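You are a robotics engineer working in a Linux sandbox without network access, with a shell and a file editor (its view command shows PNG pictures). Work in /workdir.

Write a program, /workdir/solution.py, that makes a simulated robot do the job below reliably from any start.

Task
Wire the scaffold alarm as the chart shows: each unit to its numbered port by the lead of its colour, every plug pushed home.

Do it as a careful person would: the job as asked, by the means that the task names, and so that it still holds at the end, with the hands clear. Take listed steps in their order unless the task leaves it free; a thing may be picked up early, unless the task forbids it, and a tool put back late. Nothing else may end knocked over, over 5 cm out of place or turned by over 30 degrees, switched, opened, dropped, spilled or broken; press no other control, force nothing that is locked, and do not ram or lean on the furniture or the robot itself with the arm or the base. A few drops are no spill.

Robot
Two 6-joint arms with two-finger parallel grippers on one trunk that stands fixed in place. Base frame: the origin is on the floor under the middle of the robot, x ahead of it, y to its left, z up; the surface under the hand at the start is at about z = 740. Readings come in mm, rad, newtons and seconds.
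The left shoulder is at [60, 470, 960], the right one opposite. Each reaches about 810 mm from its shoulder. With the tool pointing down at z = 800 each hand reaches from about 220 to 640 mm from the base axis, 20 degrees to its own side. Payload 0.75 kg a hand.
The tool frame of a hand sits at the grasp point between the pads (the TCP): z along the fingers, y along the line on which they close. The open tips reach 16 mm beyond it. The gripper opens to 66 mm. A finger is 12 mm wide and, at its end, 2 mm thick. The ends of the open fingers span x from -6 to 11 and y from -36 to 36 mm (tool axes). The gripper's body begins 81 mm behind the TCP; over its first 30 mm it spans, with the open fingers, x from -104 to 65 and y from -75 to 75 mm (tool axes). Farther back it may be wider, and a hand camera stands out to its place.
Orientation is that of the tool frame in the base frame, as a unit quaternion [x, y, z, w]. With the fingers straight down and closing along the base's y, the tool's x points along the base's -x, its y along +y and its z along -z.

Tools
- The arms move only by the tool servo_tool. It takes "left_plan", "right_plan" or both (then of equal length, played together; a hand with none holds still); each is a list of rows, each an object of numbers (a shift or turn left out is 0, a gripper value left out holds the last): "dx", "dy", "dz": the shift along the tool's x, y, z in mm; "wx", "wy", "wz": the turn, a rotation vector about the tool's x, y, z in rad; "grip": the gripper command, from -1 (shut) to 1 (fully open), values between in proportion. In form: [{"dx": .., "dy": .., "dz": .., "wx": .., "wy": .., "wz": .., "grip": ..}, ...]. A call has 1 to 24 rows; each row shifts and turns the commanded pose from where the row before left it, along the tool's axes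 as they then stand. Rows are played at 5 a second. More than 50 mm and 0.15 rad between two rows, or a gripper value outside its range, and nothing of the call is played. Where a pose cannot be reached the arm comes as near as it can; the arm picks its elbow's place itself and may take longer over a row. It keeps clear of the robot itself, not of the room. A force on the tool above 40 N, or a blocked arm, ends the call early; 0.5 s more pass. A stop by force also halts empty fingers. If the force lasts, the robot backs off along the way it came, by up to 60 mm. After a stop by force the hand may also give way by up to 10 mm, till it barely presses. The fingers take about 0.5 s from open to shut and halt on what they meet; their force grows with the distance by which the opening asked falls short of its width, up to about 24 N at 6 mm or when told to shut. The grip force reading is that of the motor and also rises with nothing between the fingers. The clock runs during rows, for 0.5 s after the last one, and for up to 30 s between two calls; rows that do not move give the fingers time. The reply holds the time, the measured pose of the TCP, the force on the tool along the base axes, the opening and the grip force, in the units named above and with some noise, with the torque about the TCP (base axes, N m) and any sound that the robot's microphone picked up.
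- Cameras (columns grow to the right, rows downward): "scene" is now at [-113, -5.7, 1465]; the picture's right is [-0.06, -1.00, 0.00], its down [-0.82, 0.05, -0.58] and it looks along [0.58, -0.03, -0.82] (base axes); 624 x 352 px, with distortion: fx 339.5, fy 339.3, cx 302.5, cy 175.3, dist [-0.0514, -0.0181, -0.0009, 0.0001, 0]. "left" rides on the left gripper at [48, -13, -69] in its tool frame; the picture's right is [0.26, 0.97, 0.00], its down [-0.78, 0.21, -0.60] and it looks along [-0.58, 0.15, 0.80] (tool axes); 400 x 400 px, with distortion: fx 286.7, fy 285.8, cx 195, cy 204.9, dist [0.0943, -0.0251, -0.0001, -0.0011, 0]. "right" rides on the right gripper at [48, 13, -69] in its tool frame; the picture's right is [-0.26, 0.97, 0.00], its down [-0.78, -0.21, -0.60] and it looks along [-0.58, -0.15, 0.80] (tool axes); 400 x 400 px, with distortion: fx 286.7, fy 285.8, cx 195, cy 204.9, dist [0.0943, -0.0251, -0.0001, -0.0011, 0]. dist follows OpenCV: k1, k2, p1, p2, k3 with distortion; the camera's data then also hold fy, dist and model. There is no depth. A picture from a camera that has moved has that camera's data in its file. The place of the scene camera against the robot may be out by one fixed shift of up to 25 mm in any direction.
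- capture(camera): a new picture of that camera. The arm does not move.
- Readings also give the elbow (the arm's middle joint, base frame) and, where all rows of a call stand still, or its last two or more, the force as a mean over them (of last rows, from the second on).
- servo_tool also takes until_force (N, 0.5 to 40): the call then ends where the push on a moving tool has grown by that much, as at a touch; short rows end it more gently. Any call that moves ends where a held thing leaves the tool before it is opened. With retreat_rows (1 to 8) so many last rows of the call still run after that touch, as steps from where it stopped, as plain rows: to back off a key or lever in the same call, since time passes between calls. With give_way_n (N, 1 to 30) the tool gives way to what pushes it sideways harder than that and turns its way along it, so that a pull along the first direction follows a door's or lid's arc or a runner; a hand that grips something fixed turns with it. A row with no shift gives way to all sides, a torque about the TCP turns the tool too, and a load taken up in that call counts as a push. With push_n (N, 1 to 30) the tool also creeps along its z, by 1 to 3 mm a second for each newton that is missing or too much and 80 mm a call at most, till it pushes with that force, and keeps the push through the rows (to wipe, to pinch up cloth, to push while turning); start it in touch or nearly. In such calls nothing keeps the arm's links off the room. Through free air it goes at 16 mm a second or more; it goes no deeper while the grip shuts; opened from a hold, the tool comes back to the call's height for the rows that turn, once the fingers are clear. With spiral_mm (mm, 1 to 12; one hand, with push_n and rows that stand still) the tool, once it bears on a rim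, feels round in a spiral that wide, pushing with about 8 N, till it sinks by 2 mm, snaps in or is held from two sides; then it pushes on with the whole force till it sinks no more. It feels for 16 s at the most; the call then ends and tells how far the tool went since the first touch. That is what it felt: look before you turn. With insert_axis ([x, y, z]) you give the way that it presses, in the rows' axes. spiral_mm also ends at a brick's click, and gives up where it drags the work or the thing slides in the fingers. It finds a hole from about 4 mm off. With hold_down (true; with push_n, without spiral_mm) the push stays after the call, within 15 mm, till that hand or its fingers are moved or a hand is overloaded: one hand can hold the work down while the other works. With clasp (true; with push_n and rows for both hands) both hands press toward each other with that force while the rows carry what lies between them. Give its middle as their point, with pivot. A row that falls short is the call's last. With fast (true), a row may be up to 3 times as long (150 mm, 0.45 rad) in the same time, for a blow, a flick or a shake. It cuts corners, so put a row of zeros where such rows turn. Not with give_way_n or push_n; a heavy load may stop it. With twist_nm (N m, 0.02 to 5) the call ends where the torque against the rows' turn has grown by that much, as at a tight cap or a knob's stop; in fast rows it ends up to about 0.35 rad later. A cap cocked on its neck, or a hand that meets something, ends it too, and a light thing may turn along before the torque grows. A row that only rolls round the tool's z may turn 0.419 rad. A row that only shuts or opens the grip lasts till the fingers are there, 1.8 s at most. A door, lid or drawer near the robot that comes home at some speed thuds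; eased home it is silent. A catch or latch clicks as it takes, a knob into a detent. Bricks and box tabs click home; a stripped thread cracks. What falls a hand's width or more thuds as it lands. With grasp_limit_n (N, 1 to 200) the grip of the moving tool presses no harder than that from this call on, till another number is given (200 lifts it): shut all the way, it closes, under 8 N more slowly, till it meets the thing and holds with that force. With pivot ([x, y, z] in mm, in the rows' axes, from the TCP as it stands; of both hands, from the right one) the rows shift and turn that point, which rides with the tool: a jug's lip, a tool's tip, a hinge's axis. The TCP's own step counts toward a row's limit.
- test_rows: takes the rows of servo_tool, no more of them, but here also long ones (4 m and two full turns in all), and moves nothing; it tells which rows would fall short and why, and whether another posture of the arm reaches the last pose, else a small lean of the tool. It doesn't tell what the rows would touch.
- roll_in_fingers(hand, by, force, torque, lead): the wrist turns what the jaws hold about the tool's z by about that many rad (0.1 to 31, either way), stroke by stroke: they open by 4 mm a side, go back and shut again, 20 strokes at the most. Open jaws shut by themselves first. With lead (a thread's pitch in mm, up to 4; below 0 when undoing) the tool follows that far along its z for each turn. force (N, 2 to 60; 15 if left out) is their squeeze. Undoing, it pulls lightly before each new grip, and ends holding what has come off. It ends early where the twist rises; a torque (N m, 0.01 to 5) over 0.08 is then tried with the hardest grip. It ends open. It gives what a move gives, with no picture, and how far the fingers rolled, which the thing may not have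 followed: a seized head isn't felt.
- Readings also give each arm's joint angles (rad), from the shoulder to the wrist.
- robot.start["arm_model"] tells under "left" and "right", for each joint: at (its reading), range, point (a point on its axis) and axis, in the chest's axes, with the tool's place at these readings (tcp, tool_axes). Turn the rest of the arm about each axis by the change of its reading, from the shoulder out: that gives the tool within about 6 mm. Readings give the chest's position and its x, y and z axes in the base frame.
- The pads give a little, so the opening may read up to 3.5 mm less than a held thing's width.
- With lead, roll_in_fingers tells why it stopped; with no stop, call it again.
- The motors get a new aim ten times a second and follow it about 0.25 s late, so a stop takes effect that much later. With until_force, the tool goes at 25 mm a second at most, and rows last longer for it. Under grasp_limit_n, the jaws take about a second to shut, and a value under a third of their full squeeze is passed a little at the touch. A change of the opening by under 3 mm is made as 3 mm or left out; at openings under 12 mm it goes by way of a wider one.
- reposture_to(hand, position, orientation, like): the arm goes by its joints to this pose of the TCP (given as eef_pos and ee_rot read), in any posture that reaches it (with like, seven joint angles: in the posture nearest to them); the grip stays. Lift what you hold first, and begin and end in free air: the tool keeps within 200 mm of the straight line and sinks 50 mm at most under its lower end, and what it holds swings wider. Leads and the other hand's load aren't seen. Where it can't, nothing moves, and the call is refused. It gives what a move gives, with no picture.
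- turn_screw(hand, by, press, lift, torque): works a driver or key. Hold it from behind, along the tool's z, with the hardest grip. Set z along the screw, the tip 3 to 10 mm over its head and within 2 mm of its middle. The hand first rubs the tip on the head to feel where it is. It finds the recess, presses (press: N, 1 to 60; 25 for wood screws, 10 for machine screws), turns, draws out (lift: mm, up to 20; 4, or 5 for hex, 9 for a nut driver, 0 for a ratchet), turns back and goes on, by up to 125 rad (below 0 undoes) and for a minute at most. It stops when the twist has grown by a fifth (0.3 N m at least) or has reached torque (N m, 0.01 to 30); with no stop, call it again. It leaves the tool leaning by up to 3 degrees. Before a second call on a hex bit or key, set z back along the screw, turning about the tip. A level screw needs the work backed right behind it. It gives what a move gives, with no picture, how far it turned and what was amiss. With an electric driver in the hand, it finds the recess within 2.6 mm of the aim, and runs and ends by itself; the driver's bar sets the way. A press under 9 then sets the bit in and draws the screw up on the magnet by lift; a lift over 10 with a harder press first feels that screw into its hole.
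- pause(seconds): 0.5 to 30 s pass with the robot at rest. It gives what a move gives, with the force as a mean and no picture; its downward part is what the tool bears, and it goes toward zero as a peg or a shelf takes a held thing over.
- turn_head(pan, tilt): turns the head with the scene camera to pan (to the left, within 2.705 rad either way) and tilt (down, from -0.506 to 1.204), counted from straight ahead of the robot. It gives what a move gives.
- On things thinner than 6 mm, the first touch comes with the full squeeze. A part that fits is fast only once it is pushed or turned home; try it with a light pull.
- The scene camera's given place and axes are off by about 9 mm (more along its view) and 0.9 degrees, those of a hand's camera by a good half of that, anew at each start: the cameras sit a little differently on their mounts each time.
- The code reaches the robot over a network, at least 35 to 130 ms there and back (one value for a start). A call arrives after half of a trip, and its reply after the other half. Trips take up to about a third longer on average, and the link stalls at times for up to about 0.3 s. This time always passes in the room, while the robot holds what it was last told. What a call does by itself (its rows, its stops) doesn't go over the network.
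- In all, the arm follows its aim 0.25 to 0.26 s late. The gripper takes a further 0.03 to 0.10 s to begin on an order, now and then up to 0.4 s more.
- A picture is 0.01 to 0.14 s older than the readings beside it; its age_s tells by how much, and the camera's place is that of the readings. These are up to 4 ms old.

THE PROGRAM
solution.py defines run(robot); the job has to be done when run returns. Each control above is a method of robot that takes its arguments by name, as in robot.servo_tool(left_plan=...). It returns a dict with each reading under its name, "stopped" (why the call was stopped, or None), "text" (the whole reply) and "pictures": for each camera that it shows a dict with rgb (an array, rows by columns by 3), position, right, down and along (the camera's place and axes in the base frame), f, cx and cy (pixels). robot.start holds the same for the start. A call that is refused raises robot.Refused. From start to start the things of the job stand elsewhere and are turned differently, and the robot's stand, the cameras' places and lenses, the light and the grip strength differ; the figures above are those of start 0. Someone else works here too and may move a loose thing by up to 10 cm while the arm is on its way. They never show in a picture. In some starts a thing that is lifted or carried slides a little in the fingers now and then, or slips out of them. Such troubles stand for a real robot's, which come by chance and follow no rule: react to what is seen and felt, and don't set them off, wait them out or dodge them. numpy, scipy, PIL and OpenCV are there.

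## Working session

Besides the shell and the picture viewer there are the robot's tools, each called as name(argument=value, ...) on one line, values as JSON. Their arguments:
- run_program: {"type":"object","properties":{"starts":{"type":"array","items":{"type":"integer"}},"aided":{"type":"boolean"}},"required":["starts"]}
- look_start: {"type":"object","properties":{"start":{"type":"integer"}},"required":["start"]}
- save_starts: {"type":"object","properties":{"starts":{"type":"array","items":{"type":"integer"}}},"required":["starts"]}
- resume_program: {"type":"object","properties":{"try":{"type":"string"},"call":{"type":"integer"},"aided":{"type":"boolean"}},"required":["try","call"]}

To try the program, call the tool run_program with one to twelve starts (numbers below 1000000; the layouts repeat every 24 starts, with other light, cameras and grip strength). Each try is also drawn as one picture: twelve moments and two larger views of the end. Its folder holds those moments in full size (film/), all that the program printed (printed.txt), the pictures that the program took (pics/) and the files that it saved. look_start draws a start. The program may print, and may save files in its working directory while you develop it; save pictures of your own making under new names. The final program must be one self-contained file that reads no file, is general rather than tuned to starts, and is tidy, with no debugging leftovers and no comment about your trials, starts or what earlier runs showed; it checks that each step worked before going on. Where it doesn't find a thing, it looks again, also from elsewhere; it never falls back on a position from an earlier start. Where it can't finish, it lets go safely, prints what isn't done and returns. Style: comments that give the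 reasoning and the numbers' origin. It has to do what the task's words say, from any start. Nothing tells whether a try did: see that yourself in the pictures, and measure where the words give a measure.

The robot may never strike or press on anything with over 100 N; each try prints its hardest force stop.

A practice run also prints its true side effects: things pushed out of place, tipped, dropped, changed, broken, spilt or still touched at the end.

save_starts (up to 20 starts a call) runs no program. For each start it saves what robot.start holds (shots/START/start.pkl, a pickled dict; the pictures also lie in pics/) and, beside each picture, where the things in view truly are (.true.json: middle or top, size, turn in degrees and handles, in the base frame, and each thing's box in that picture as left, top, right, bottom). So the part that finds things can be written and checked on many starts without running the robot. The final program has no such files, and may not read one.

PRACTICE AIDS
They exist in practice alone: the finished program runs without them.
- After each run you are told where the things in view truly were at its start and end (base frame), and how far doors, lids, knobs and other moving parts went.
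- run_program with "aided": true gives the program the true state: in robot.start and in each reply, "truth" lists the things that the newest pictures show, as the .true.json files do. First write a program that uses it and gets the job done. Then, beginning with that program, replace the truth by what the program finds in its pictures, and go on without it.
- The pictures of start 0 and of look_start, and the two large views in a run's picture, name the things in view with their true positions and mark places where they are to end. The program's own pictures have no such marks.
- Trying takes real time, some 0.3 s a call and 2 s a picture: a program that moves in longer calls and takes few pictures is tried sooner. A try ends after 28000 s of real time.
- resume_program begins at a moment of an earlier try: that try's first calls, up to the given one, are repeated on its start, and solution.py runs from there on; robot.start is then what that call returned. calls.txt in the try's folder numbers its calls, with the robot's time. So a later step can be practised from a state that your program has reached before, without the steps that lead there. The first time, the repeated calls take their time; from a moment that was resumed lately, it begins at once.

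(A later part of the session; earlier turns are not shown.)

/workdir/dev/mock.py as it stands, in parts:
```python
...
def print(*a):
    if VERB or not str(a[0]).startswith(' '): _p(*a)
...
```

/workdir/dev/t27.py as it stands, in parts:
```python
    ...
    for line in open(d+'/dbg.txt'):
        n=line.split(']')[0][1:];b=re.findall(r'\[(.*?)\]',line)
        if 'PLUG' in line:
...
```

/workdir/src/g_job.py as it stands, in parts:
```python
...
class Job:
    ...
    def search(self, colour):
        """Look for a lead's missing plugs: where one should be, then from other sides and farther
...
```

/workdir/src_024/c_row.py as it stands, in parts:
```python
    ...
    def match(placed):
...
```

```bash
cd /workdir && cat src/b_arm.py
```

```text
# ---------------------------------------------------------------------------------------------
# The arms.  A pose is six numbers: the place of the grip point, and the hand's yaw, tilt and roll.

# The middle of the patch on which the fingertips hold a plug, in tool axes.
GRIP_POINT = np.array([2.5, 0.0, 9.0])


def tool_of(poses):
    """The TCP's place and the tool axes that belong to poses."""
    axes = hand_axes(poses[..., 3], poses[..., 4], poses[..., 5])
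    return poses[..., :3] - axes @ GRIP_POINT, axes


def shifted(pose, shift):
    return pose + np.r_[shift, 0, 0, 0]


def spin(axis, a, b):
    """The angle about axis that turns a towards b."""
    return np.arctan2(np.cross(a, b) @ axis, (a * b).sum(-1) - (a @ axis) * (b @ axis))


class Chain:
    """The kinematics of one arm, in the base frame."""

    # The readings list seven joints; the third is a blank.
    USED = [0, 1, 3, 4, 5, 6]

    def __init__(self, model, chest):
        self.at = np.array(model["at"])[self.USED]
        self.range = np.array(model["range"])[self.USED]
        self.points = np.array(model["point"])[self.USED] + chest
        self.axes = np.array(model["axis"])[self.USED]
        self.axes /= np.linalg.norm(self.axes, axis=1, keepdims=True)
        self.tool = np.array(model["tcp"]) + chest, Rotation.from_matrix(np.transpose(model["tool_axes"])).as_matrix()

    def forward(self, joints):
        """The TCP's place, the tool axes, and the 6 x 6 Jacobian (shift, then turn)."""
        turned, shift = np.eye(3), np.zeros(3)
        axes, points = np.empty((2, 6, 3))
        for i, angle in enumerate(joints - self.at):
            axes[i], points[i] = turned @ self.axes[i], turned @ self.points[i] + shift
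            turned = turned @ turn(self.axes[i] * angle)
            shift = points[i] - turned @ self.points[i]
        place = turned @ self.tool[0] + shift
        return place, turned @ self.tool[1], np.vstack([np.cross(axes, place - points).T, axes.T])

    def inverse(self, places, axes):
        """Joint angles for n tool poses, with the elbow up and the wrist bent down.  The last three
        axes meet in a point, which settles the first three.  Out of reach, the elbow is straight."""
        def joint(i, angles):
            return Rotation.from_rotvec(np.outer(angles, self.axes[i]))

        a = self.axes
        shoulder, elbow, wrist = self.points[[1, 2, 4]]
        upper, fore = shoulder - elbow, wrist - elbow
        whole = Rotation.from_matrix(axes @ self.tool[1].T)
        target = places - whole.apply(self.tool[0] - wrist) - shoulder
        cosine = (upper @ upper + fore @ fore - (target ** 2).sum(1)) / (2 * np.linalg.norm(upper) * np.linalg.norm(fore))
        inner, bend = spin(a[2], upper, fore), spin(a[4], a[3], a[5])
        q0 = spin(a[0], wrist - shoulder, target)
        q2 = np.sign(inner) * np.arccos(np.clip(cosine, -1, 1)) - inner
        q1 = spin(a[1], joint(2, q2).apply(fore) - upper, joint(0, -q0).apply(target))
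        rest = (joint(0, q0) * joint(1, q1) * joint(2, q2)).inv() * whole
        straight = np.clip(rest.apply(a[5]) @ a[3], -1, 1)
        q4 = np.sign(bend) * np.arccos(straight) - bend
        q3 = spin(a[3], joint(4, q4).apply(a[5]), rest.apply(a[5]))
        q5 = spin(a[5], a[4], ((joint(3, q3) * joint(4, q4)).inv() * rest).apply(a[4]))
        joints = wrap(self.at + np.column_stack([q0, q1, q2, q3, q4, q5]))
        # The two rolling joints share the hand's twist.  It is that twist which stays within half a
        # turn; the last joint may then be past its stop, and mustn't seem to be back in range.
        shared = joints[:, 3] * straight
        joints[:, 5] = wrap(joints[:, 5] + shared) - shared
        return joints


class Arm:
    """Moves one hand in the site frame, allowing for the calibration and for the joints' play."""

    # Of each joint, in N m per rad, from the give of the arm under a push.
    STIFFNESS = np.array([140.0, 200.0, 300.0, 110.0, 190.0, 60.0])

    def __init__(self, robot, index, calibration):
        self.robot, self.index, self.calibration = robot, index, calibration
        self.name, self.side = (("left", 1), ("right", -1))[index]
        self.chain = Chain(robot.start["arm_model"][self.name], np.array(robot.start["chest position"]))
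        self.sounds = ""
        self.read(robot.start)
        self.aim = self.joints.copy()
        place, axes = self.read_tool()
        view = View(robot.start["pictures"][self.name])
        self.mount = (view.place - place) @ axes, Rotation.from_matrix(axes.T @ view.axes).as_matrix()
        # Friction leaves a joint short of its aim: by the first row when it rose, by the second
        # when it fell.  These are first guesses; every free move updates them.
        self.lags = np.array([[-3, -12, -6, 0, -6, -6], [2, 24, 9, 7, 2, 1]]) / 1000

    def read_tool(self):
        return np.array(self.reply[self.name + "_eef_pos"]), Rotation.from_quat(self.reply[self.name + "_ee_rot"]).as_matrix()

    def read(self, reply):
        """Take in a reply.  Joint angles are rounded to 1 mrad, so the tool's pose refines them."""
        self.reply = reply
        self.sounds += str(reply.get("heard") or "")
        self.opening = reply[self.name + "_gripper_width"]
        joints = np.array(reply[self.name + "_joint angles"])[Chain.USED]
        place, axes, jacobian = self.chain.forward(joints)
        read_place, read_axes = self.read_tool()
        rates = np.vstack([np.eye(6) / 0.0006, jacobian[:3] / 0.15, jacobian[3:] / 0.001])
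        misses = np.r_[np.zeros(6), (read_place - place) / 0.15, turn_of(read_axes @ axes.T) / 0.001]
        self.joints = joints + np.linalg.lstsq(rates, misses, rcond=None)[0]

    def heard(self, sound):
        """Whether that sound came since the last asking."""
        came, self.sounds = sound in self.sounds, self.sounds.replace(sound, "")
        return came

    def force(self):
        return np.array(self.reply[self.name + "_contact_force"]) @ self.calibration.site()[1]

    def tool(self, joints=None):
        """Where the TCP and the tool axes truly are, in the site frame."""
        origin, site = self.calibration.site()
        place, axes, _ = self.chain.forward((self.joints if joints is None else joints) + self.calibration.of(self)[0])
        return (place - origin) @ site, site.T @ axes

    def pose(self):
        place, axes = self.tool()
        return self.unwound(np.r_[place + axes @ GRIP_POINT, hand_angles(axes)])

    def from_shoulder(self, poses):
        origin, site = self.calibration.site()
        return poses[..., :2] - ((self.chain.points[1] - origin) @ site)[:2]

    def mirrored(self, pose):
        """This hand's counterpart of a pose that is given for the left one."""
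        return np.multiply(pose, [1, self.side] * 3)

    def unwound(self, poses):
        """Poses with their yaw within half a turn of the arm's own heading, as the wrist needs it."""
        way = self.from_shoulder(poses)
        heading = np.arctan2(way[..., 1], way[..., 0])
        poses = np.array(poses, float)
        poses[..., 3] = heading + wrap(poses[..., 3] - heading)
        return poses

    def joints_for(self, poses):
        """What the joints have to read at each of n poses."""
        origin, site = self.calibration.site()
        places, axes = tool_of(poses)
        return self.chain.inverse(places @ site.T + origin, site @ axes) - self.calibration.of(self)[0]

    def strain(self, poses):
        """For each of n poses: 0 where the arm is at ease and 1 at the edge of what it does well: a
        joint near its stop, the elbow nearly straight (at 0.2 rad) or the wrist (at 0)."""
        joints = self.joints_for(poses)
        to_stop = np.minimum(joints - self.chain.range[:, 0], self.chain.range[:, 1] - joints).min(1)
        return np.max([(0.35 - to_stop) / 0.25, (1.0 - joints[:, 2]) / 0.42, (0.7 - joints[:, 4]) / 0.42, 0 * to_stop], axis=0)

    def effort(self, poses):
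        strain = self.strain(poses)
        return np.where(strain > 1, np.inf, strain ** 2)

    def easiest(self, pose, shifts, tilts, rolls):
        """The least strained of the poses that lie by one of these shifts to the arm's own side, tilts
        and rolls from the given one; small changes are preferred.  None if all are out of reach."""
        changes = grid([0], shifts, [0], [0], tilts, rolls) * [1, self.side, 1, 1, 1, -self.side]
        poses = pose + changes
        costs = self.effort(poses) + ((changes / [1, 150, 1, 1, 0.7, 0.9]) ** 2).sum(1)
        return poses[costs.argmin()] if np.isfinite(costs.min()) else None

    def camera_on(self, place, axes):
        """The camera's place and axes on a tool that has these."""
        _, shift, twist = self.calibration.of(self)
        return place + axes @ (self.mount[0] + shift), axes @ turn(twist) @ self.mount[1]

    def look(self, margin=1.5):
        view = View(self.robot.capture(camera=self.name)["pictures"][self.name])
        self.place_view(view)
        view.mask_fingers(*self.tool(), self.opening, margin)
        return view

    def place_view(self, view):
        view.place, view.axes = self.camera_on(*self.tool())

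    def rows_to(self, aims, longest=48.0, widest=0.145):
        """Rows that lead the commanded pose through these joint aims, one each if the limits allow."""
        rows = []
        place, axes, _ = self.chain.forward(self.aim)
        for aim in aims:
            next_place, next_axes, _ = self.chain.forward(aim)
            shift, twist = next_place - place, turn_of(axes.T @ next_axes)
            parts = int(max(np.linalg.norm(shift) / longest, np.linalg.norm(twist) / widest)) + 1
            for part in range(parts):
                step = np.r_[shift @ axes @ turn(twist * part / parts), twist] / parts
                rows.append(dict(zip(("dx", "dy", "dz", "wx", "wy", "wz"), step.tolist())))
            place, axes = next_place, next_axes
        return rows

    def may_go(self, pose):
        """Whether the robot, which keeps clear of its own body, would let the hand go to a pose nearby."""
        rows = self.rows_to(self.joints_for(pose[None]), 1000.0, 1.0)
        return "fall short" not in self.robot.test_rows(**{self.name + "_plan": rows})["text"]

    def play(self, aims, opening=None):
        rows = self.rows_to(aims)
        if opening is not None:
            rows[0]["grip"] = opening / 33.0 - 1
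        self.aim = np.array(aims[-1])
        for first in range(0, len(rows), 24):
            self.read(self.robot.servo_tool(**{self.name + "_plan": rows[first:first + 24]}))
            if self.reply["stopped"]:
                # After a stop the robot aims so that the hand stays where it is, without pressing.
                self.aim = self.slack_aim()
                raise Failed(self.reply["stopped"])

    def route(self, poses, step):
        """Poses, at most step mm and 0.12 rad apart, that ease from each given one to the next."""
        start, parts = self.pose(), []
        for goal in self.unwound(np.array(poses)):
            change = goal - start
            count = int(1.57 * max(np.linalg.norm(change[:3]) / step, np.linalg.norm(change[3:]) / 0.12)) + 2
            parts.append(start + np.outer(1 - np.cos(np.pi * np.arange(1, count + 1) / count), change) / 2)
            start = goal
        return np.vstack(parts)

    def lags_at(self, pose):
        """The shoulder's friction grows with its load: by 6.5 mrad for each 100 mm of reach."""
        lags = self.lags.copy()
        lags[1, 1] += 6.5e-5 * (np.linalg.norm(self.from_shoulder(pose)) - 440)
        return lags

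    def slack_aim(self):
        """The aim that puts each joint in the middle of its play."""
        return self.joints - self.lags_at(self.pose()).mean(0)

    def move(self, *poses, step=36.0, opening=None, free=True):
        """Go through poses, aiming each joint past its goal by its lag.  Not free: it may touch."""
        before = last = self.joints
        lag, way, aims = self.joints - self.aim, np.zeros(6), []
        route = self.route(poses, step)
        for pose, joints in zip(route, self.joints_for(route)):
            moving = np.abs(joints - last) > 0.001
            way, last = np.where(moving, np.sign(joints - last), way), np.where(moving, joints, last)
            rising, falling = self.lags_at(pose)
            aims.append(joints - np.where(way > 0, rising, np.where(way < 0, falling, lag)))
        self.play(aims, opening)
        if free:
            # Allowing for the play leaves 2 to 6 mm; much more means that the arm was held back.
            miss = np.linalg.norm(self.pose()[:3] - poses[-1][:3])
            if miss > 30:
                self.reset_aim()
                raise Failed(f"the {self.name} hand did not get where it was sent")
            way = way * (np.abs(self.joints - before) > 0.0015) * (miss < 20)
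            # One reading is noisy, and mostly it is the middle of the play that drifts, not its width.
            surprise = (self.joints - self.aim - np.where(way > 0, rising, falling)) * np.abs(way)
            self.lags += 0.4 * surprise * np.where([way > 0, way < 0], 1.0, 0.9)

    def press(self, pose, lag, point, forces):
        """Go to pose and push at a point of the tool with these forces in turn.  Each joint is aimed
        past its place by what a force bends it, for a soft arm merely sent ahead would push aslant."""
        joints = self.joints_for(pose[None])[0]
        _, axes, jacobian = self.chain.forward(joints + self.calibration.of(self)[0])
        forces = forces @ self.calibration.site()[1].T
        torques = np.hstack([forces, np.cross(axes @ point, forces)]) @ jacobian / 1000
        self.play(joints - lag + torques / self.STIFFNESS)

    def reset_aim(self):
        """Command the pose that the hand has, whatever was commanded before."""
        readings = {key: self.reply[f"{self.name}_{name}"]
                    for key, name in (("position", "eef_pos"), ("orientation", "ee_rot"), ("like", "joint angles"))}
        try:
            self.read(self.robot.reposture_to(hand=self.name, **readings))
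            self.aim = self.joints.copy()
        except self.robot.Refused:
            self.relax()

    def relax(self):
        """Stop pressing."""
        self.play([self.slack_aim()] * 2)

    def grip(self, opening):
        self.play([self.aim] * 3, opening)
```

```bash
cd /workdir && cat dev/g.sh; cat dev/t26.py; cat dev/t37.py; cat dev/t30.py; cat dev/lib.py; cat dev/wrap.py; dev/g.sh 024_start485 350 420
```

```text
#!/bin/bash
# g.sh RUN FROM TO [all]
if [ -z "$4" ]; then grep -v -e "  down [83] " -e "  down -1" -e "push [24567] " /workdir/runs/$1*/dbg.txt; else cat /workdir/runs/$1*/dbg.txt; fi | awk -F'[][]' -v a=$2 -v b=$3 '($2>=a && $2<=b)' | sed 's/the force on the tool passed.*/40N/; s/yaw, tilt, roll/ytr/; s/ rest None//' | cut -c1-150
# held views with overlay: t26.py RUN 'calls'
exec(open('dev/lib.py').read())
L=load(sys.argv[1]);V=views(L);want=eval(sys.argv[2]);ims=[];lab=[]
for v in V:
    m=v.meta
    if 'held' in m and m['call'] in want:
        P,R=m['tool'];c,p,a=m['held']
        im=cv2.resize(np.clip(v.rgb,0,255).astype(np.uint8),None,fx=3,fy=3,interpolation=cv2.INTER_CUBIC)
        im=(255*(im/255.)**0.7).astype(np.uint8)
        raw=im.copy()
        draw(im,v,P+R@p,R@a,(0,255,255),3);ims+=[raw[200:800,380:780],im[200:800,380:780]];lab+=[f"{c} {m['call']}",'']
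mont(ims,min(len(ims),6),scale=0.65,labels=lab)
# lying fits with overlay: t37.py RUN COLOUR 'calls' [least]
exec(open('dev/lib.py').read())
L=load(sys.argv[1]);V=views(L);want=eval(sys.argv[3]);col=sys.argv[2];ims=[];lab=[]
for v in V:
    if v.meta['call'] in want:
        v.paint=paint_maps(v)
        for p in find_lying(v,col,float(sys.argv[4]) if len(sys.argv)>4 else 0.55):
            print(v.meta['call'],p.place.round(1),round(np.degrees(p.yaw)),'pitch',round(np.degrees(p.pitch)),'roll',round(np.degrees(p.roll)),round(float(p.likeness),2))
            im=cv2.resize(np.clip(v.rgb,0,255).astype(np.uint8),None,fx=2,fy=2,interpolation=cv2.INTER_CUBIC);im=(255*(im/255.)**0.7).astype(np.uint8)
            draw(im,v,p.place,p.axes,(0,255,255),2);u=v.pixels(p.place[None])[0].astype(int)*2+120
            im=cv2.copyMakeBorder(im,120,120,120,120,0)
            ims.append(im[u[1]-120:u[1]+120,u[0]-120:u[0]+120]);lab.append(f"{v.meta['call']} {p.likeness:.2f}")
mont(ims,6,labels=lab)
# raw hand views in a call range: t30.py RUN FROM TO [scale] [cols]
exec(open('dev/lib.py').read())
L=load(sys.argv[1]);a,b=int(sys.argv[2]),int(sys.argv[3]);M=[m for m in L['views'] if a<=m['call']<=b][:12]
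mont([255*(L['calls'][m['call']-1][2]['pictures'][m['arm']]['rgb']/255.)**0.8 for m in M],int(sys.argv[5]) if len(sys.argv)>5 else 4,scale=float(sys.argv[4]) if len(sys.argv)>4 else 0.9,labels=[m['call'] for m in M])
import glob,pickle,numpy as np,time,sys,os
np.set_printoptions(precision=2,suppress=True,linewidth=170)
exec(''.join(open(f).read() for f in sorted(glob.glob('/workdir/src/*.py'))))
def load(run):
    d=glob.glob(f'/workdir/runs/{run}*')[0] if not os.path.isdir(run) else run
    L=pickle.load(open(d+'/log.pkl','rb'))
    for n,k,r in L['calls']:
        for p in (r.get('pictures') or {}).values(): p['rgb']=cv2.imdecode(p['rgb'],1)
    return L
def views(L):
    out=[]
    for m in L['views']:
        v=View(L['calls'][m['call']-1][2]['pictures'][m['arm']],m['place'],m['axes']);v.mask_fingers(*m['tool'],m['opening']);v.meta=m;out.append(v)
    return out
def mont(ims,cols,out='/workdir/m1.png',scale=1,labels=None,flip=True):
    R=[]
    for i,im in enumerate(ims):
        im=np.clip(im,0,255).astype(np.uint8)
        if im.ndim==2: im=np.dstack([im]*3)
        im=im[...,::-1].copy()
        if flip: im=im[::-1,::-1].copy()
        if scale!=1: im=cv2.resize(im,None,fx=scale,fy=scale,interpolation=cv2.INTER_CUBIC if scale>1 else cv2.INTER_AREA)
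        if labels is not None: cv2.putText(im,str(labels[i]),(2,12),0,0.45,(0,255,255),1)
        R.append(im)
    H=max(i.shape[0] for i in R);W=max(i.shape[1] for i in R)
    M=np.zeros(((len(R)+cols-1)//cols*H,cols*W,3),np.uint8)
    for k,i in enumerate(R): M[k//cols*H:k//cols*H+i.shape[0],k%cols*W:k%cols*W+i.shape[1]]=i
    cv2.imwrite(out,M)
def draw(im,view,place,axes,col=(255,0,255),s=1):
    C=grid([-1,1],[-1,1],[-1,1])*BODY_HALF
    P=(view.pixels(np.vstack([C,[[13,0,0],[22,0,0],[-13,0,0],[-23,0,0]]])@axes.T+place)+0.5)*s-0.5
    for i,j in [(i,j) for i in range(8) for j in range(i) if bin(i^j).count('1')==1]+[(8,9)]:
        cv2.line(im,tuple((P[i]*16).astype(int).tolist()),tuple((P[j]*16).astype(int).tolist()),col,1,cv2.LINE_AA,4)


# ---- development logging
import pickle, time
np.set_printoptions(precision=2, suppress=True, linewidth=170)
_VIEWS, _CALLS = [], []
_run, _look = run, Arm.look
def _logged_look(self, *a, **k):
    v = _look(self, *a, **k)
    _VIEWS.append(dict(call=len(_CALLS), arm=self.name, place=v.place.copy(), axes=v.axes.copy(), tool=self.tool(), opening=self.opening,
                       joints=self.joints.copy(), cal=self.calibration.values.copy(), pose=self.pose()))
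    return v
Arm.look = _logged_look
class _Proxy:
    def __init__(s, r): s._r = r; s.start = r.start; s.Refused = r.Refused
    def __getattr__(s, n):
        f = getattr(s._r, n)
        def g(**k):
            r = f(**k); _CALLS.append((n, k, r)); return r
        return g
_print = print
_DBG = open('dbg.txt', 'w', buffering=1)
def print(*a, **k):
    _print(f'[{len(_CALLS)}]', *a, **k, file=_DBG)
    if isinstance(a[0], str) and a[0][:1].isupper() and a[0] != 'PLUG' or a[0] == 'cpu': _print(f'[{len(_CALLS)}]', *[str(x)[:110] for x in a], **k)
def note(held, guess, socket):
    _VIEWS[-1].update(held=(held.colour, held.place, held.axes), guess=(guess.place, guess.axes), socket=socket)
def run(robot):
    t = time.process_time()
    try: _run(_Proxy(robot))
    except Exception:
        import traceback; traceback.print_exc(file=_DBG); raise
    finally:
        print('cpu', round(time.process_time() - t), 'pics', len(_VIEWS))
        if not globals().get('OFFLINE'):
            import io
            for n, k, r in _CALLS:
                for p in (r.get('pictures') or {}).values():
                    p['rgb'] = cv2.imencode('.png', np.asarray(p['rgb'], np.uint8))[1]
            pickle.dump(dict(start=robot.start, calls=_CALLS, views=_VIEWS), open('log.pkl', 'wb'))
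[350]    work 0 0 [  0.6 190.   36.5] [-11.   9.   3.]  
[351]    work 3 0 [  2.2 190.   36.6] [-13.   8.   3.]  
[352]    work 7 0 [  3.3 189.9  36.5] [-18.   9.   3.]  
[353]    work 12 0 [  6.  189.8  36.4] [-21.  10.   3.]  
[354]    work 18 0 [  8.6 190.   36.3] [-22.   1.   2.] snap 
[355]    work 18 0 [  8.6 190.   36.2] [-27.   7.   3.] snap 
[356]    home [22.  0.]
[358] PLUG black LAMP [-105. -321.    6.] -76 0.72 right cost 0.59 ytr [-76.  24.   0.]
[361]    seen [-104.8 -314.9   12.7] -75 0.72 [0.06 0.14 0.99]
[362]    landing -3.0 21.0
[364]    above 17 [-0.1  0.6 17.7]
[368]    down -4 [-1.4  1.4  0.3] 12
[370]    width 11.8 F [-1. -1. -1.]
[373]    held 11.8 pin [-0.1  0.4 -0.2] pitch 0 0.55 grip [-4.6 -0.4 -2.9]
[376]    near (0, 0) [-6.5  1.  -2.8] slant 0
[379]    near (0, 0) [-6.7  1.6 -3.8] slant 0
[382]    near (0, 0) [-6.6 -0.9 -2.2] slant 0
[383]    work 0 0 [  -6.6 -386.3   31.4] [-26.  -3.   7.]  
[384]    work 3 0 [  -6.3 -386.4   30.7] [-28.  -1.  10.]  
[385]    work 7 0 [  -5.9 -386.7   29.5] [-38.  -2.   8.]  
[386]    missed [ 24. -24.]
[388]    held 11.8 pin [-0.1  0.   0.2] pitch 0 0.52 grip [-4.6 -0.5 -2.8]
[391]    near (0, 2) [-6.3 -0.2 -0.8] slant 0
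[394]    near (0, 2) [-6.5 -0.1  0.7] slant 0
[395]    work 0 0 [  -6.2 -385.6   33. ] [-24.  -2.   8.]  
[396]    work 3 0 [  -5.8 -386.2   31.6] [-29.  -2.   8.]  
[397]    work 7 0 [  -5.6 -386.4   30.8] [-35.  -3.   8.]  
[398]    missed [ 23. -24.]
[400]    held 11.8 pin [-0.3 -0.2 -0.1] pitch 0 0.51 grip [-4.3 -0.3 -2.6]
[403]    near (0, -2) [-6.  -1.  -5.3] slant 0
[406]    near (0, -2) [-6.1  0.  -4.3] slant 0
[409]    near (0, -2) [-6.1  0.9 -5.6] slant 0
[410]    work 0 0 [  -5.9 -384.4   28.8] [-24.  -2.   8.]  
[411]    work 3 0 [  -5.7 -384.5   28.4] [-29.  -2.   9.]  
[412]    work 7 0 [  -5.5 -384.8   27.3] [-32.  -1.   8.]  
[413]    missed [ 23. -24.]
[415]    held 11.8 pin [-9.8  1.2  7.9] pitch 12 0.66 grip [ 3.6 -1.5 -6.8]
[415] Trying again: the black plug sits badly in the fingers
[417]    put down [ -87. -342.   18.]
```

```bash
cd /workdir && python3 dev/t27.py 024 | grep -i black | cut -c1-250
```

```text
 149 bla LAMP    r (-88,-409,8) -76 c0.5 s0 t24 r0 | w11.9 held(0,-4,-2) g(-5,1) miss@7 held(-1,2,5) g(-4,1) slid@29!!!!! held(1,2,5) g(-5,1) miss@7 held(0,1,2) g(-5,1) jamm@29!!!! held(0,3,11) g(-5,3) slant4 jamm@35!!!! held(0,0,1) g(-5,3) jamm@35!!
 321 bla LAMP    r (-99,-406,8) -86 c0.5 s0 t24 r0 | w12.1 held(1,1,1) g(-5,-3) miss@7 held(0,0,1) g(-5,-3) miss@7 held(-0,1,2) g(-5,-4) miss@7 held(6,-7,-23) g(-10,-10) slid@18 >> [385] the black plug is stuck
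 358 bla LAMP    r (-105,-321,6) -76 c0.6 s0 t24 r0 | w11.8 held(-0,-0,0) g(-5,-3) miss@7 held(-0,0,0) g(-5,-3) miss@7 held(-0,-0,0) g(-4,-3) miss@7 held(-10,8,12) g(4,-7) >> [415] the black plug sits badly in the fingers
 214 bla port 8  r (-112,-29,7) 91 c0.5 s0 t24 r0 | w12.0 held(-1,0,1) g(1,3) miss@7 held(0,-0,0) g(0,3) miss@7 held(1,-0,0) g(-0,3) miss@7 held(0,8,28) g(-1,6) >> [256] the black plug sits badly in the fingers
 429 bla LAMP    r (-86,-306,7) -83 c0.5 s0 t24 r0 | w12.1 held(-6,-1,-3) g(3,-1) >> [442] the black plug sits badly in the fingers
 479 bla port 8  r (-70,-97,16) 42 c0.7 s0 t11 r0 | L-6 w12.0 back held(-7,-7,-18) g(1,4) miss@7 held(-0,0,1) g(1,4) miss@7 held(-4,0,3) g(5,5) >> [511] the black plug sits badly in the fingers
 517 bla port 8  r (-113,-133,9) -7 c0.5 s0 t13 r0 | L-21 w6.2 >> [532] the fingers didn't close on the black plug
 536 bla port 8  r (-89,-149,6) -39 c0.4 s0 t20 r0 | L0 w13.8 >> [545] the black plug sits badly in the fingers
 226 bla LAMP    r (-145,-416,7) -100 c0.5 s0 t20 r0 | w12.0 held(2,-0,-2) g(-3,-6) slid@12 held(-0,0,1) g(-3,-6) slid@22 >> [273] the black plug didn't go into LAMP
 329 bla LAMP    r (-133,-394,6) -79 c0.5 s0 t24 r0 | w12.2 held(-0,1,2) g(-4,-4) miss@7 held(0,1,3) g(-4,-4) miss@7 held(-1,-3,-6) g(-4,-3) slid@12 held(-9,10,24) g(2,-4) >> [391] the black plug sits badly in the fingers
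 138 bla LAMP    r (-41,-362,7) -45 c0.4 s0 t20 r0 | w12.1 held(1,3,4) g(-4,-4) miss@7 held(0,0,1) g(-4,-4) miss@7 held(-0,0,0) g(-4,-4) miss@7 held(2,0,-15) g(-4,-12) miss@7 held(0,0,1) g(-5,-12) miss@7 held(0,-0,0) g(-5,-12) miss@7 held(0,1,1) g(-6
 230 bla LAMP    r (-159,-357,6) -47 c0.6 s0 t24 r0 | L-12 w12.1 held(11,-3,-23) g(-14,-13) >> [251] the black plug sits badly in the fingers
 279 bla LAMP    r (-74,-352,6) -119 c1.1 s0 t16 r8 | >> [283] the black plug is no longer where it was
```

```bash
cd /workdir && cat > dev/t62.py <<'E'
# contact depth at misses: t62.py RUNPREFIX...
import glob,re,sys,numpy as np
def arr(s): return np.array([float(x) for x in s.replace('[','').replace(']','').split()])
for pre in sys.argv[1:]:
  for d in sorted(glob.glob(f'/workdir/runs/{pre}*')):
    cur=None;out=[]
    for l in open(d+'/dbg.txt'):
        m=re.match(r'\[(\d+)\]\s+(.*)',l)
        if not m: continue
        c,t=int(m[1]),m[2]
        if t.startswith('PLUG'): 
            p=re.match(r'PLUG (\w+) (.*?) \[(.*?)\]',t)
            if not cur or cur['pecks'] or cur['col']!=p[1]:
                cur=dict(c=c,col=p[1],sock=p[2],z0=arr(p[3])[2],pecks=[],z=None);out.append(cur)
        elif cur is None: continue
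        elif t.startswith('seen'): cur['z']=arr(re.search(r'\[(.*?)\]',t)[1])[2]
        elif t.startswith('held'): cur['pecks'].append(dict(w=[],o='?',pin=arr(re.search(r'pin \[(.*?)\]',t)[1])))
        elif t.startswith('near') and cur['pecks']: cur['pecks'][-1].update(aside=re.search(r'\((.*?)\)',t)[1],near=arr(re.search(r'\[(.*?)\]',t)[1]))
        elif t.startswith('work') and cur['pecks'] and cur['pecks'][-1]['o']=='?': cur['pecks'][-1]['w'].append(arr(re.search(r'\[(.*?)\]',t)[1]))
        elif t.split()[0] in('missed','home','jammed','slid') and cur['pecks']: cur['pecks'][-1]['o']=t.split()[0]
    for cur in out:
        if cur['pecks'] and (len(cur['pecks'])>1 or cur['z']>8.5):
            print(d[-3:],cur['c'],cur['col'][:3],cur['sock'][:6],f"z{cur['z0']:.0f}/{cur['z']:.0f}",' | '.join(f"d({p['pin'][0]:.0f},{p['pin'][2]:.0f}) y{p['near'][1]:.1f} z{p['near'][2]:.1f} x"+','.join(f'{w[0]:.1f}' for w in p['w'][:3:2])+' '+p['o'][:4] for p in cur['pecks'][:5] if 'near' in p))
E
python3 dev/t62.py 024 021 | cut -c1-240
```

```text
480 116 pur CAMERA z6/6 d(-1,0) y-0.2 z-0.8 x0.4,0.6 miss | d(-0,0) y-1.0 z1.8 x0.1,3.1 home
480 149 bla LAMP z8/12 d(0,-4) y0.8 z0.1 x-4.0,-2.8 miss | d(-1,2) y0.8 z1.0 x-1.7,-0.1 slid | d(1,2) y-0.1 z-2.5 x-1.2,-0.8 miss | d(0,1) y-0.2 z-0.3 x0.0,1.6 jamm | d(0,3) y-0.4 z0.3 x1.4,3.2 jamm
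480 276 bla LAMP z7/10 d(-0,-2) y0.3 z-0.8 x-3.6,-3.5 miss | d(-0,-0) y0.6 z1.8 x-1.1,1.0 home
480 478 ora BEACON z6/11 d(-2,1) y-0.0 z-1.4 x-3.7,-3.5 miss | d(-0,0) y-0.9 z2.2 x-0.9,1.6 home
480 537 gre port 4 z6/6 d(-0,-1) y0.2 z0.5 x0.1,0.4 miss | d(-0,-0) y-0.2 z2.0 x1.1,5.0 home
480 642 yel GATE z8/7 d(-2,-0) y-0.4 z-1.5 x-2.7,-2.7 miss | d(-0,-0) y1.0 z2.5 x0.5,3.9 home
480 674 whi port 3 z6/8 d(-1,1) y-0.2 z-0.8 x-2.3,-2.1 miss | d(-0,0) y0.9 z2.3 x-0.5,2.3 home
480 711 whi SIREN z8/6 d(-3,2) y0.4 z-0.4 x-0.6,-0.5 miss | d(-0,0) y0.4 z1.0 x0.0,2.6 home
482 156 whi SIREN z6/6 d(0,-0) y0.1 z-0.5 x1.2,10.4 slid | d(-0,2) y0.0 z2.6 x0.8,9.8 slid
482 200 whi SIREN z6/10 d(1,1) y-0.3 z0.2 x2.3,5.5 home
482 321 bla LAMP z8/12 d(1,1) y0.1 z-1.1 x-4.9,-4.7 miss | d(0,0) y-0.4 z0.5 x-4.5,-4.5 miss | d(-0,1) y-0.1 z-3.3 x-4.9,-4.6 miss | d(6,-7) y0.3 z0.1 x1.6,2.9 slid
482 448 red port 1 z6/6 d(-1,-0) y-0.5 z-0.1 x-1.2,-1.1 miss | d(-0,0) y-0.3 z2.4 x-1.2,-1.1 miss | d(0,0) y-0.3 z-1.5 x-1.2,-1.0 miss | d(4,8) y-1.3 z0.4 x1.3,4.6 home
482 502 blu port 5 z6/7 d(1,1) y-1.1 z-0.5 x1.0,1.7 miss | d(0,0) y-0.4 z1.6 x2.5,4.5 home
482 720 ora BEACON z36/36 d(2,1) y-1.3 z0.3 x1.7,4.7 home
485 161 red port 1 z6/7 d(2,2) y-1.0 z-1.0 x-0.4,-0.1 miss | d(-0,0) y-0.1 z1.8 x-0.2,2.3 home
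485 199 ora BEACON z6/7 d(-1,1) y-0.1 z-0.9 x0.4,0.8 miss | d(-0,0) y-0.6 z1.1 x0.5,3.8 home
485 237 pur CAMERA z6/12 d(-2,-1) y1.0 z-1.9 x-6.5,-6.2 miss | d(-0,0) y1.6 z1.8 x-2.3,-0.3 home
485 358 bla LAMP z6/13 d(-0,-0) y-0.9 z-2.2 x-6.6,-5.9 miss | d(-0,0) y-0.1 z0.7 x-6.2,-5.6 miss | d(-0,-0) y0.9 z-5.6 x-5.9,-5.5 miss
485 507 yel GATE z6/6 d(-2,2) y0.6 z-1.5 x-0.5,-0.4 miss | d(-0,0) y0.2 z1.1 x0.9,3.0 home
485 572 whi SIREN z7/6 d(-2,2) y0.2 z-0.5 x-0.9,-0.6 miss | d(-0,0) y-0.4 z0.7 x-0.1,2.8 home
485 626 pur CAMERA z36/36 d(-2,1) y1.5 z-0.2 x2.1,4.4 home
486 158 red port 1 z7/7 d(0,0) y-0.0 z-0.5 x1.5,3.6 jamm | d(-2,2) y0.1 z-0.8 x1.9,4.9 home
486 214 bla port 8 z7/6 d(-1,0) y0.3 z-0.0 x-1.6,-1.1 miss | d(0,-0) y0.6 z2.6 x-1.8,-1.5 miss | d(1,-0) y1.0 z-3.0 x-1.0,-0.8 miss
486 316 ora BEACON z7/7 d(-0,4) y0.3 z-0.5 x0.7,1.2 miss | d(-0,1) y-0.6 z1.5 x0.6,3.0 home
486 429 bla LAMP z7/9 
486 479 bla port 8 z16/6 d(-7,-7) y-0.2 z-1.1 x-2.5,-2.2 miss | d(-0,0) y-0.6 z1.6 x-2.9,-2.4 miss
488 107 gre port 4 z7/6 d(-0,-0) y-0.0 z-1.5 x0.3,2.9 jamm | d(-0,2) y0.8 z-1.2 x0.9,3.8 home
488 207 bla LAMP z6/9 d(1,1) y0.2 z-0.9 x-3.5,-3.3 miss | d(0,-0) y0.1 z1.2 x-2.9,2.0 home
488 408 blu port 5 z7/7 d(-0,-1) y-0.4 z-1.5 x-1.4,-1.9 miss | d(-0,0) y-0.3 z1.1 x0.4,3.8 home
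488 583 whi port 3 z7/7 d(-1,0) y0.9 z-0.4 x-2.2,-2.5 miss | d(-0,0) y0.1 z1.9 x-0.5,2.0 home
489 215 pur CAMERA z8/14 d(7,-0) y-0.2 z-0.6 x0.2,0.8 miss | d(0,1) y-0.2 z0.5 x-0.5,2.2 home
489 485 whi port 3 z7/8 d(0,2) y0.4 z-1.4 x-0.0,0.1 miss | d(-0,0) y-0.8 z2.1 x0.2,3.4 home
490 226 bla LAMP z7/14 d(2,-0) y1.6 z-2.8 x-5.4,-3.2 slid | d(-0,0) y0.3 z0.6 x-2.4,0.9 slid
490 280 bla LAMP z6/9 d(-0,-1) y0.5 z-0.7 x-2.7,-2.4 miss | d(0,1) y0.2 z2.3 x-0.4,2.7 home
490 350 whi port 3 z7/8 d(-2,0) y1.4 z0.8 x-0.5,-0.2 miss | d(-0,0) y0.6 z1.9 x0.7,3.5 home
490 477 yel GATE z6/7 d(-2,0) y-0.4 z-0.1 x-0.9,-0.2 miss | d(-0,0) y0.4 z1.6 x-0.0,2.7 home
490 513 gre MOTION z6/10 d(10,-3) y-0.3 z-1.4 x-1.8,-0.6 miss | d(-0,0) y0.4 z0.6 x-1.4,0.2 slid | d(-0,0) y0.2 z-3.1 x1.6,3.7 slid
490 578 gre MOTION z8/13 d(-0,0) y-0.5 z-6.2 x-7.8,-6.5 ?
490 626 blu port 5 z7/7 d(-2,2) y-0.9 z-1.2 x2.8,3.9 miss | d(-0,0) y-0.8 z1.1 x1.5,4.2 home
490 754 gre MOTION z33/31 
491 103 ora BEACON z6/8 d(1,2) y0.2 z0.3 x0.6,1.0 miss | d(0,0) y0.3 z0.9 x0.4,3.4 home
491 195 gre port 4 z6/6 d(-3,3) y0.2 z0.6 x-1.0,-0.2 miss | d(-0,0) y0.1 z2.2 x-0.6,0.0 miss | d(0,-1) y-0.5 z-2.1 x-2.3,-2.3 miss | d(0,-1) y-0.9 z-0.1 x0.4,1.2 miss | d(0,0) y0.7 z0.1 x0.2,1.1 miss
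491 267 bla port 8 z7/9 d(0,-6) y0.3 z0.4 x-1.2,0.6 home
491 329 bla LAMP z6/14 d(-0,1) y0.8 z-2.6 x-6.5,-6.0 miss | d(0,1) y-0.2 z-0.1 x-5.7,-5.1 miss | d(-1,-3) y-0.2 z-6.3 x-6.2,-4.9 slid
491 505 whi port 3 z7/7 d(-0,2) y0.1 z-1.2 x-0.4,-0.2 miss | d(-0,1) y-0.9 z1.0 x0.8,3.5 home
491 539 whi SIREN z6/6 d(-3,2) y-0.3 z-0.6 x-1.0,-0.5 miss | d(-0,1) y-1.0 z1.6 x0.1,3.0 home
492 138 bla LAMP z7/12 d(1,3) y0.4 z-1.5 x-3.5,-3.3 miss | d(0,0) y1.2 z0.8 x-3.2,-2.9 miss | d(-0,0) y-0.5 z-3.2 x-3.4,-3.0 miss | d(2,0) y-0.2 z-1.4 x-4.0,-3.9 miss | d(0,0) y3.2 z-1.1 x-3.6,-3.1 miss
492 230 bla LAMP z6/11 
492 327 red BATTER z7/8 d(-2,-2) y-0.1 z0.0 x0.4,1.1 miss
492 360 red BATTER z7/7 d(-0,-0) y-0.5 z-0.8 x-0.4,0.1 miss | d(-0,0) y-0.3 z2.0 x0.4,3.2 home
492 394 ora port 2 z6/7 d(-3,0) y-0.4 z-0.3 x-1.6,-1.3 miss | d(-0,0) y-0.0 z1.8 x0.1,2.2 home
492 480 blu KEYPAD z6/6 d(-2,0) y0.3 z-1.1 x-0.4,0.1 miss | d(-1,0) y0.1 z1.5 x0.7,3.8 home
492 704 yel GATE z36/36 d(-2,2) y0.3 z-1.4 x1.7,5.7 home
493 133 pur CAMERA z6/12 d(1,1) y-0.1 z-0.7 x-2.4,-1.9 miss | d(-0,0) y-0.1 z1.8 x-0.9,2.0 home
493 220 ora BEACON z6/7 d(-1,-1) y-0.2 z-0.4 x-0.1,0.1 miss | d(-0,-0) y-0.5 z1.8 x1.1,3.3 home
494 76 ora BEACON z6/7 d(-1,0) y0.5 z-0.1 x0.9,1.5 miss | d(0,0) y0.3 z1.9 x1.6,5.1 home
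494 213 red BATTER z6/6 d(-3,-1) y-0.9 z-0.1 x0.3,0.6 miss | d(-0,-0) y-0.1 z2.5 x0.4,3.7 home
494 385 whi port 3 z8/8 d(-0,1) y-0.3 z-1.4 x-1.5,-1.3 miss | d(-0,0) y-0.7 z1.4 x-0.2,3.1 home
495 207 ora BEACON z7/7 d(-0,0) y-0.2 z-0.2 x0.2,0.4 miss | d(0,0) y-1.5 z1.8 x1.4,4.4 home
495 441 whi SIREN z10/7 d(0,-0) y-1.1 z-0.7 x-1.2,-0.9 miss | d(0,-0) y-0.9 z1.9 x0.8,3.8 home
495 479 whi port 3 z10/8 d(0,2) y-0.4 z-0.1 x-0.3,0.0 miss | d(-0,1) y0.3 z1.6 x1.0,3.4 home
241 191 bla LAMP z7/13 d(-0,-1) y3.0 z-3.6 x-7.2,-6.3 miss | d(1,-0) y1.0 z2.0 x-1.8,1.6 home
241 261 red port 1 z6/7 d(-2,-1) y-0.9 z-1.5 x-1.4,-1.3 miss | d(0,-0) y1.2 z1.3 x-0.2,3.0 home
241 294 gre port 4 z7/7 d(0,-0) y-1.1 z-0.2 x-0.3,-0.0 miss | d(-0,0) y-0.4 z2.6 x0.2,3.0 home
241 495 whi SIREN z7/7 d(-0,0) y0.0 z-1.2 x0.7,0.8 miss | d(-0,0) y-0.7 z1.5 x0.6,3.0 home
243 240 bla LAMP z6/8 d(1,0) y0.4 z-0.5 x-2.1,-2.0 miss | d(-0,0) y0.9 z2.2 x0.1,3.7 home
243 326 blu port 5 z10/10 d(-3,-2) y-0.4 z-0.3 x0.9,3.3 home
243 446 yel GATE z7/7 d(-1,0) y0.1 z-1.1 x-0.9,-0.9 miss | d(0,-0) y0.3 z1.7 x0.5,3.5 home
243 481 whi port 3 z7/7 d(-5,-2) y0.2 z-0.6 x-1.1,1.5 jamm
244 75 ora BEACON z6/8 d(-2,-1) y0.9 z-0.8 x-1.2,-0.9 miss | d(0,-0) y0.9 z2.9 x0.2,3.3 home
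244 163 bla LAMP z6/9 d(2,-1) y0.7 z-0.6 x-0.4,3.1 home
244 319 red BATTER z6/6 d(-2,-1) y0.7 z-1.2 x-0.8,-0.5 miss | d(-0,-0) y-0.0 z1.6 x0.6,3.4 home
244 378 blu KEYPAD z6/6 d(-3,-1) y-0.8 z-1.4 x-0.9,-0.8 miss | d(-0,-0) y-0.4 z1.6 x0.0,2.4 home
244 542 whi SIREN z9/7 d(-2,-1) y-0.7 z0.2 x-1.2,-1.1 miss | d(-0,0) y0.5 z1.3 x1.0,3.7 home
247 150 ora BEACON z7/6 d(-2,0) y-0.8 z-0.2 x0.6,1.0 miss | d(-0,0) y-0.8 z1.4 x1.3,3.7 home
247 347 bla LAMP z8/6 d(0,-0) y-0.4 z-1.5 x0.9,1.1 miss | d(-0,-1) y-0.3 z2.4 x1.2,3.6 home
247 455 yel port 6 z8/7 d(-1,-0) y-1.1 z-0.5 x0.4,0.7 miss | d(-1,0) y-0.5 z1.4 x0.8,3.4 home
258 362 bla LAMP z6/9 d(2,0) y0.3 z-0.6 x-1.9,-1.0 miss | d(-1,0) y0.1 z2.4 x-0.0,2.7 home
258 402 bla port 8 z9/14 d(1,-1) y-0.7 z1.2 x1.7,5.4 home
258 491 whi port 3 z6/8 d(-2,-0) y-0.2 z-0.9 x-0.7,-0.4 miss | d(-0,0) y-0.4 z1.6 x0.2,3.1 home
259 101 ora port 2 z6/8 d(-3,-0) y-0.6 z-0.6 x-2.1,-1.5 miss | d(-0,0) y-0.2 z1.4 x-0.3,1.8 home
259 324 bla LAMP z7/8 d(-0,0) y-0.0 z-0.3 x0.5,0.7 miss | d(0,0) y-0.1 z1.7 x1.7,4.5 home
259 438 gre MOTION z6/12 d(-1,-1) y1.2 z0.0 x0.6,2.9 home
259 520 whi SIREN z8/8 d(-1,-1) y0.4 z-0.6 x-1.4,-0.9 miss | d(-1,0) y0.1 z0.9 x-0.3,1.8 home
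259 558 whi port 3 z8/8 d(-3,1) y-0.4 z-1.3 x-3.8,-3.8 miss | d(-0,0) y-0.3 z1.1 x-3.4,-2.8 miss | d(-0,0) y-0.5 z-2.6 x-4.0,-3.8 miss | d(-0,0) y1.1 z-0.6 x-4.1,-4.0 miss | d(0,0) y-2.1 z-0.8 x-4.1,-4.0 miss
262 154 red port 1 z6/8 d(-2,-2) y1.2 z-1.0 x-0.8,1.5 slid | d(-1,-0) y0.5 z0.9 x0.1,2.8 home
262 444 whi port 3 z7/9 d(-1,0) y-0.2 z-0.1 x1.1,3.4 home
262 517 bla LAMP z36/36 d(2,0) y1.0 z-0.8 x-0.1,3.1 home
262 571 bla LAMP z36/36 d(1,0) y1.2 z-0.2 x0.8,3.0 home
262 627 bla LAMP z36/36 d(3,2) y-0.5 z-0.5 x0.4,3.2 home
263 388 blu KEYPAD z6/8 d(-1,-1) y0.8 z-0.9 x-0.3,-0.1 miss | d(-0,-0) y0.2 z1.8 x0.5,4.3 home
```

```bash
cd /workdir && grep -E "PLUG green|Trying|seen|search|width|Letting|landing" runs/024_start490/dbg.txt | awk '/PLUG green/{p=1} /PLUG [^g]/{p=0} p' | sed 's/yaw, tilt, roll/ytr/; s/ rest None//' | cut -c1-150 | head -90
```

```text
[49] PLUG green port 4 [ -25. -112.    6.] 90 0.85 right cost 2.26 ytr [ 90.  20. -16.]
[52]    seen [ -24.8 -107.3    6.4] 90 0.84 [-0.01 -0.    1.  ]
[53]    landing 0.0 21.0
[60]    width 12.0 F [ 1.  1. -0.]
[60] Trying again: the green plug sits badly in the fingers
[68]    seen [-39.8 137.2   6.7] -89 0.88 [-0.05  0.    1.  ]
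[69]    landing -3.0 21.0
[76]    width 12.0 F [-11.  10.   6.]
[94]    search red [-39.  426.    1.6] 0.62 [([-57.0, 407.0], 71, 0.82)]
[96]    seen [-56.5 405.2   7.1] 71 0.83 [-0.06  0.02  1.  ]
[97]    landing -3.0 21.0
[102]    width 12.0 F [ 2. -1.  9.]
[121]    search purple [ -48.9 -393.1   -1.6] 0.62 [([-55.0, -33.0], 91, 0.9), ([-47.0, -396.0], -87, 0.79)]
[124]    seen [-53.8 -29.8   6.4] 92 0.86 [-0.02 -0.    1.  ]
[125]    landing -3.0 21.0
[131]    width 11.8 F [-9. -7.  6.]
[149]    seen [-123.3  -60.5    6.9] 87 0.89 [0.05 0.01 1.  ]
[150]    landing -3.0 21.0
[157]    width 12.0 F [3. 1. 1.]
[173] PLUG green port 4 [ -85. -107.    6.] 95 0.69 right cost 0.45 ytr [95. 28.  0.]
[176]    seen [ -84.3 -106.7    6.4] 95 0.74 [-0.   -0.02  1.  ]
[177]    landing 3.0 17.0
[191]    width 12.0 F [ 2.  1. -1.]
[194] Trying again: the green plug sits badly in the fingers
[201]    search purple [ -47.  -389.8   -1.6] 0.62 [([-46.0, -374.0], -69, 0.88)]
[203]    seen [ -45.6 -374.     6.3] -66 0.84 [-0.  0.  1.]
[204]    landing -3.0 21.0
[211]    width 12.0 F [ 3.  1. -0.]
[229]    seen [-142.7 -405.7   13.9] -103 0.64 [-0.3  -0.39  0.87]
[230]    landing -3.0 21.0
[237]    width 12.0 F [1. 0. 0.]
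[273] Trying again: the black plug didn't go into LAMP
[280]    search black [-162.5 -348.8   -1.6] 0.62 [([-134.0, -372.0], 12, 0.76)]
[283]    seen [-132.8 -370.9    8.6] 8 0.8 [0.01 0.6  0.8 ]
[284]    landing -6.0 21.0
[291]    width 16.0 F [ 1. -3.  1.]
[295]    width 11.8 F [-4.  3.  5.]
[327]    seen [-60.4  31.8   6.4] -86 0.82 [-0.01 -0.01  1.  ]
[328]    landing -3.0 26.322281703192694
[335]    width 12.0 F [-7.  9.  5.]
[353]    seen [-118.    48.2    8.1] -78 0.76 [-0.16 -0.01  0.99]
[354]    landing -3.0 21.0
[361]    width 12.0 F [ -9. -14.   8.]
[388]    search orange [-79.3 386.9   1.6] 0.62 [([-83.0, 359.0], 70, 0.89)]
[390]    seen [-83.2 358.2   6.7] 69 0.82 [-0.03 -0.    1.  ]
[391]    landing -3.0 21.0
[397]    width 11.8 F [-5.  1. 14.]
[415]    seen [-190.6  329.2    6.6] 99 0.7 [-0.    0.08  1.  ]
[416]    landing -3.0 21.0
[422]    width 11.8 F [-1. -3. 12.]
[441] Trying again: the yellow plug is no longer where it was
[443]    search yellow [-191.9 -128.1    1.6] 0.62 [([-192.0, -175.0], 96, 0.92), ([-87.0, -528.0], -70, 0.77)]
[445]    seen [-191.7 -174.5    6.5] 95 0.78 [-0.02  0.01  1.  ]
[446]    landing -6.0 21.0
[453]    width 11.8 F [ 3. -1.  1.]
[477]    search yellow [ -86.8 -349.7   -1.6] 0.62 [([-127.0, -342.0], -82, 0.81)]
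[479]    seen [-127.2 -341.9    6.6] -79 0.81 [-0.03 -0.    1.  ]
[480]    landing -3.0 21.0
[486]    width 11.8 F [ 1.  3. 12.]
[513]    search green [-167.    98.2    0. ] 0.62 [([-189.0, 134.0], 61, 0.88), ([-128.0, -207.0], -62, 0.86)]
[513] PLUG green MOTION [-128. -207.    6.] -62 0.86 right cost 0.28 ytr [-62.  24.   0.]
[515]    seen [-129.7 -202.4    9.6] -65 0.74 [-0.28 -0.06  0.96]
[516]    landing 18.0 21.0
[528]    width 12.3 F [ 1.  1. -1.]
[571] Trying again: the green plug didn't go into MOTION
[572] Letting go where the hand is: stopped in row 12 (right hand): the force on the tool passed its limit at 48 N (the readings are from after the st
[576]    search green [ -91.  -182.6    0. ] 0.62 [([-27.0, -191.0], 9, 0.82)]
[578]    search green [-188.8   68.2    1.6] 0.62 [([-184.0, 61.0], 66, 0.82), ([-27.0, -191.0], 9, 0.82)]
[578] PLUG green MOTION [ -27. -191.    8.] 9 0.82 right cost 1.22 ytr [-5. 20. -8.]
[580]    seen [ -34.1 -191.5   13.4] 8 0.86 [0.17 0.62 0.77]
[581]    landing -12.0 17.0
[592]    width 11.8 F [ 1. -1.  1.]
[607] Trying again: the green plug has slipped out
[611]    search green [ -28.4 -191.3    0. ] 0.62 [([-20.0, -192.0], 6, 0.89)]
[613]    search green [-183.7   60.7    1.6] 0.62 [([-20.0, -192.0], 6, 0.89), ([-183.0, 62.0], 75, 0.84)]
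[613] PLUG green MOTION [ -20. -192.   33.] 6 0.89 right cost 0.79 ytr [ 6. 29. 45.]
[615]    seen [ -20.2 -192.2   32.8] 8 0.83 [ 0.15 -0.6   0.78]
[616]    landing -6 21.0
[624]    width 0.0 F [-3. -2.  3.]
[624] Trying again: the fingers didn't close on the green plug
[629]    seen [-167.2   21.1    6.7] -101 0.79 [-0.04  0.01  1.  ]
[630]    landing -3.0 21.0
[638]    width 12.0 F [ 4.  9. 11.]
[668]    search blue [-176.   247.3    1.6] 0.62 [([-139.0, 308.0], 100, 0.81)]
[672]    seen [-140.8  306.     6.3] 102 0.81 [-0.   -0.01  1.  ]
[673]    landing -3.0 21.0
[679]    width 11.8 F [-1. -3. 12.]
[697]    search green [ -20.2 -192.2    0. ] 0.62 [([-21.0, -194.0], 11, 0.91), ([-183.0, 61.0], 74, 0.75)]
[697] PLUG green MOTION [ -21. -194.   33.] 11 0.91 right cost 0.83 ytr [11. 33. 37.]
[699]    seen [ -20.8 -194.5   33.4] 13 0.83 [ 0.13 -0.59  0.79]
```

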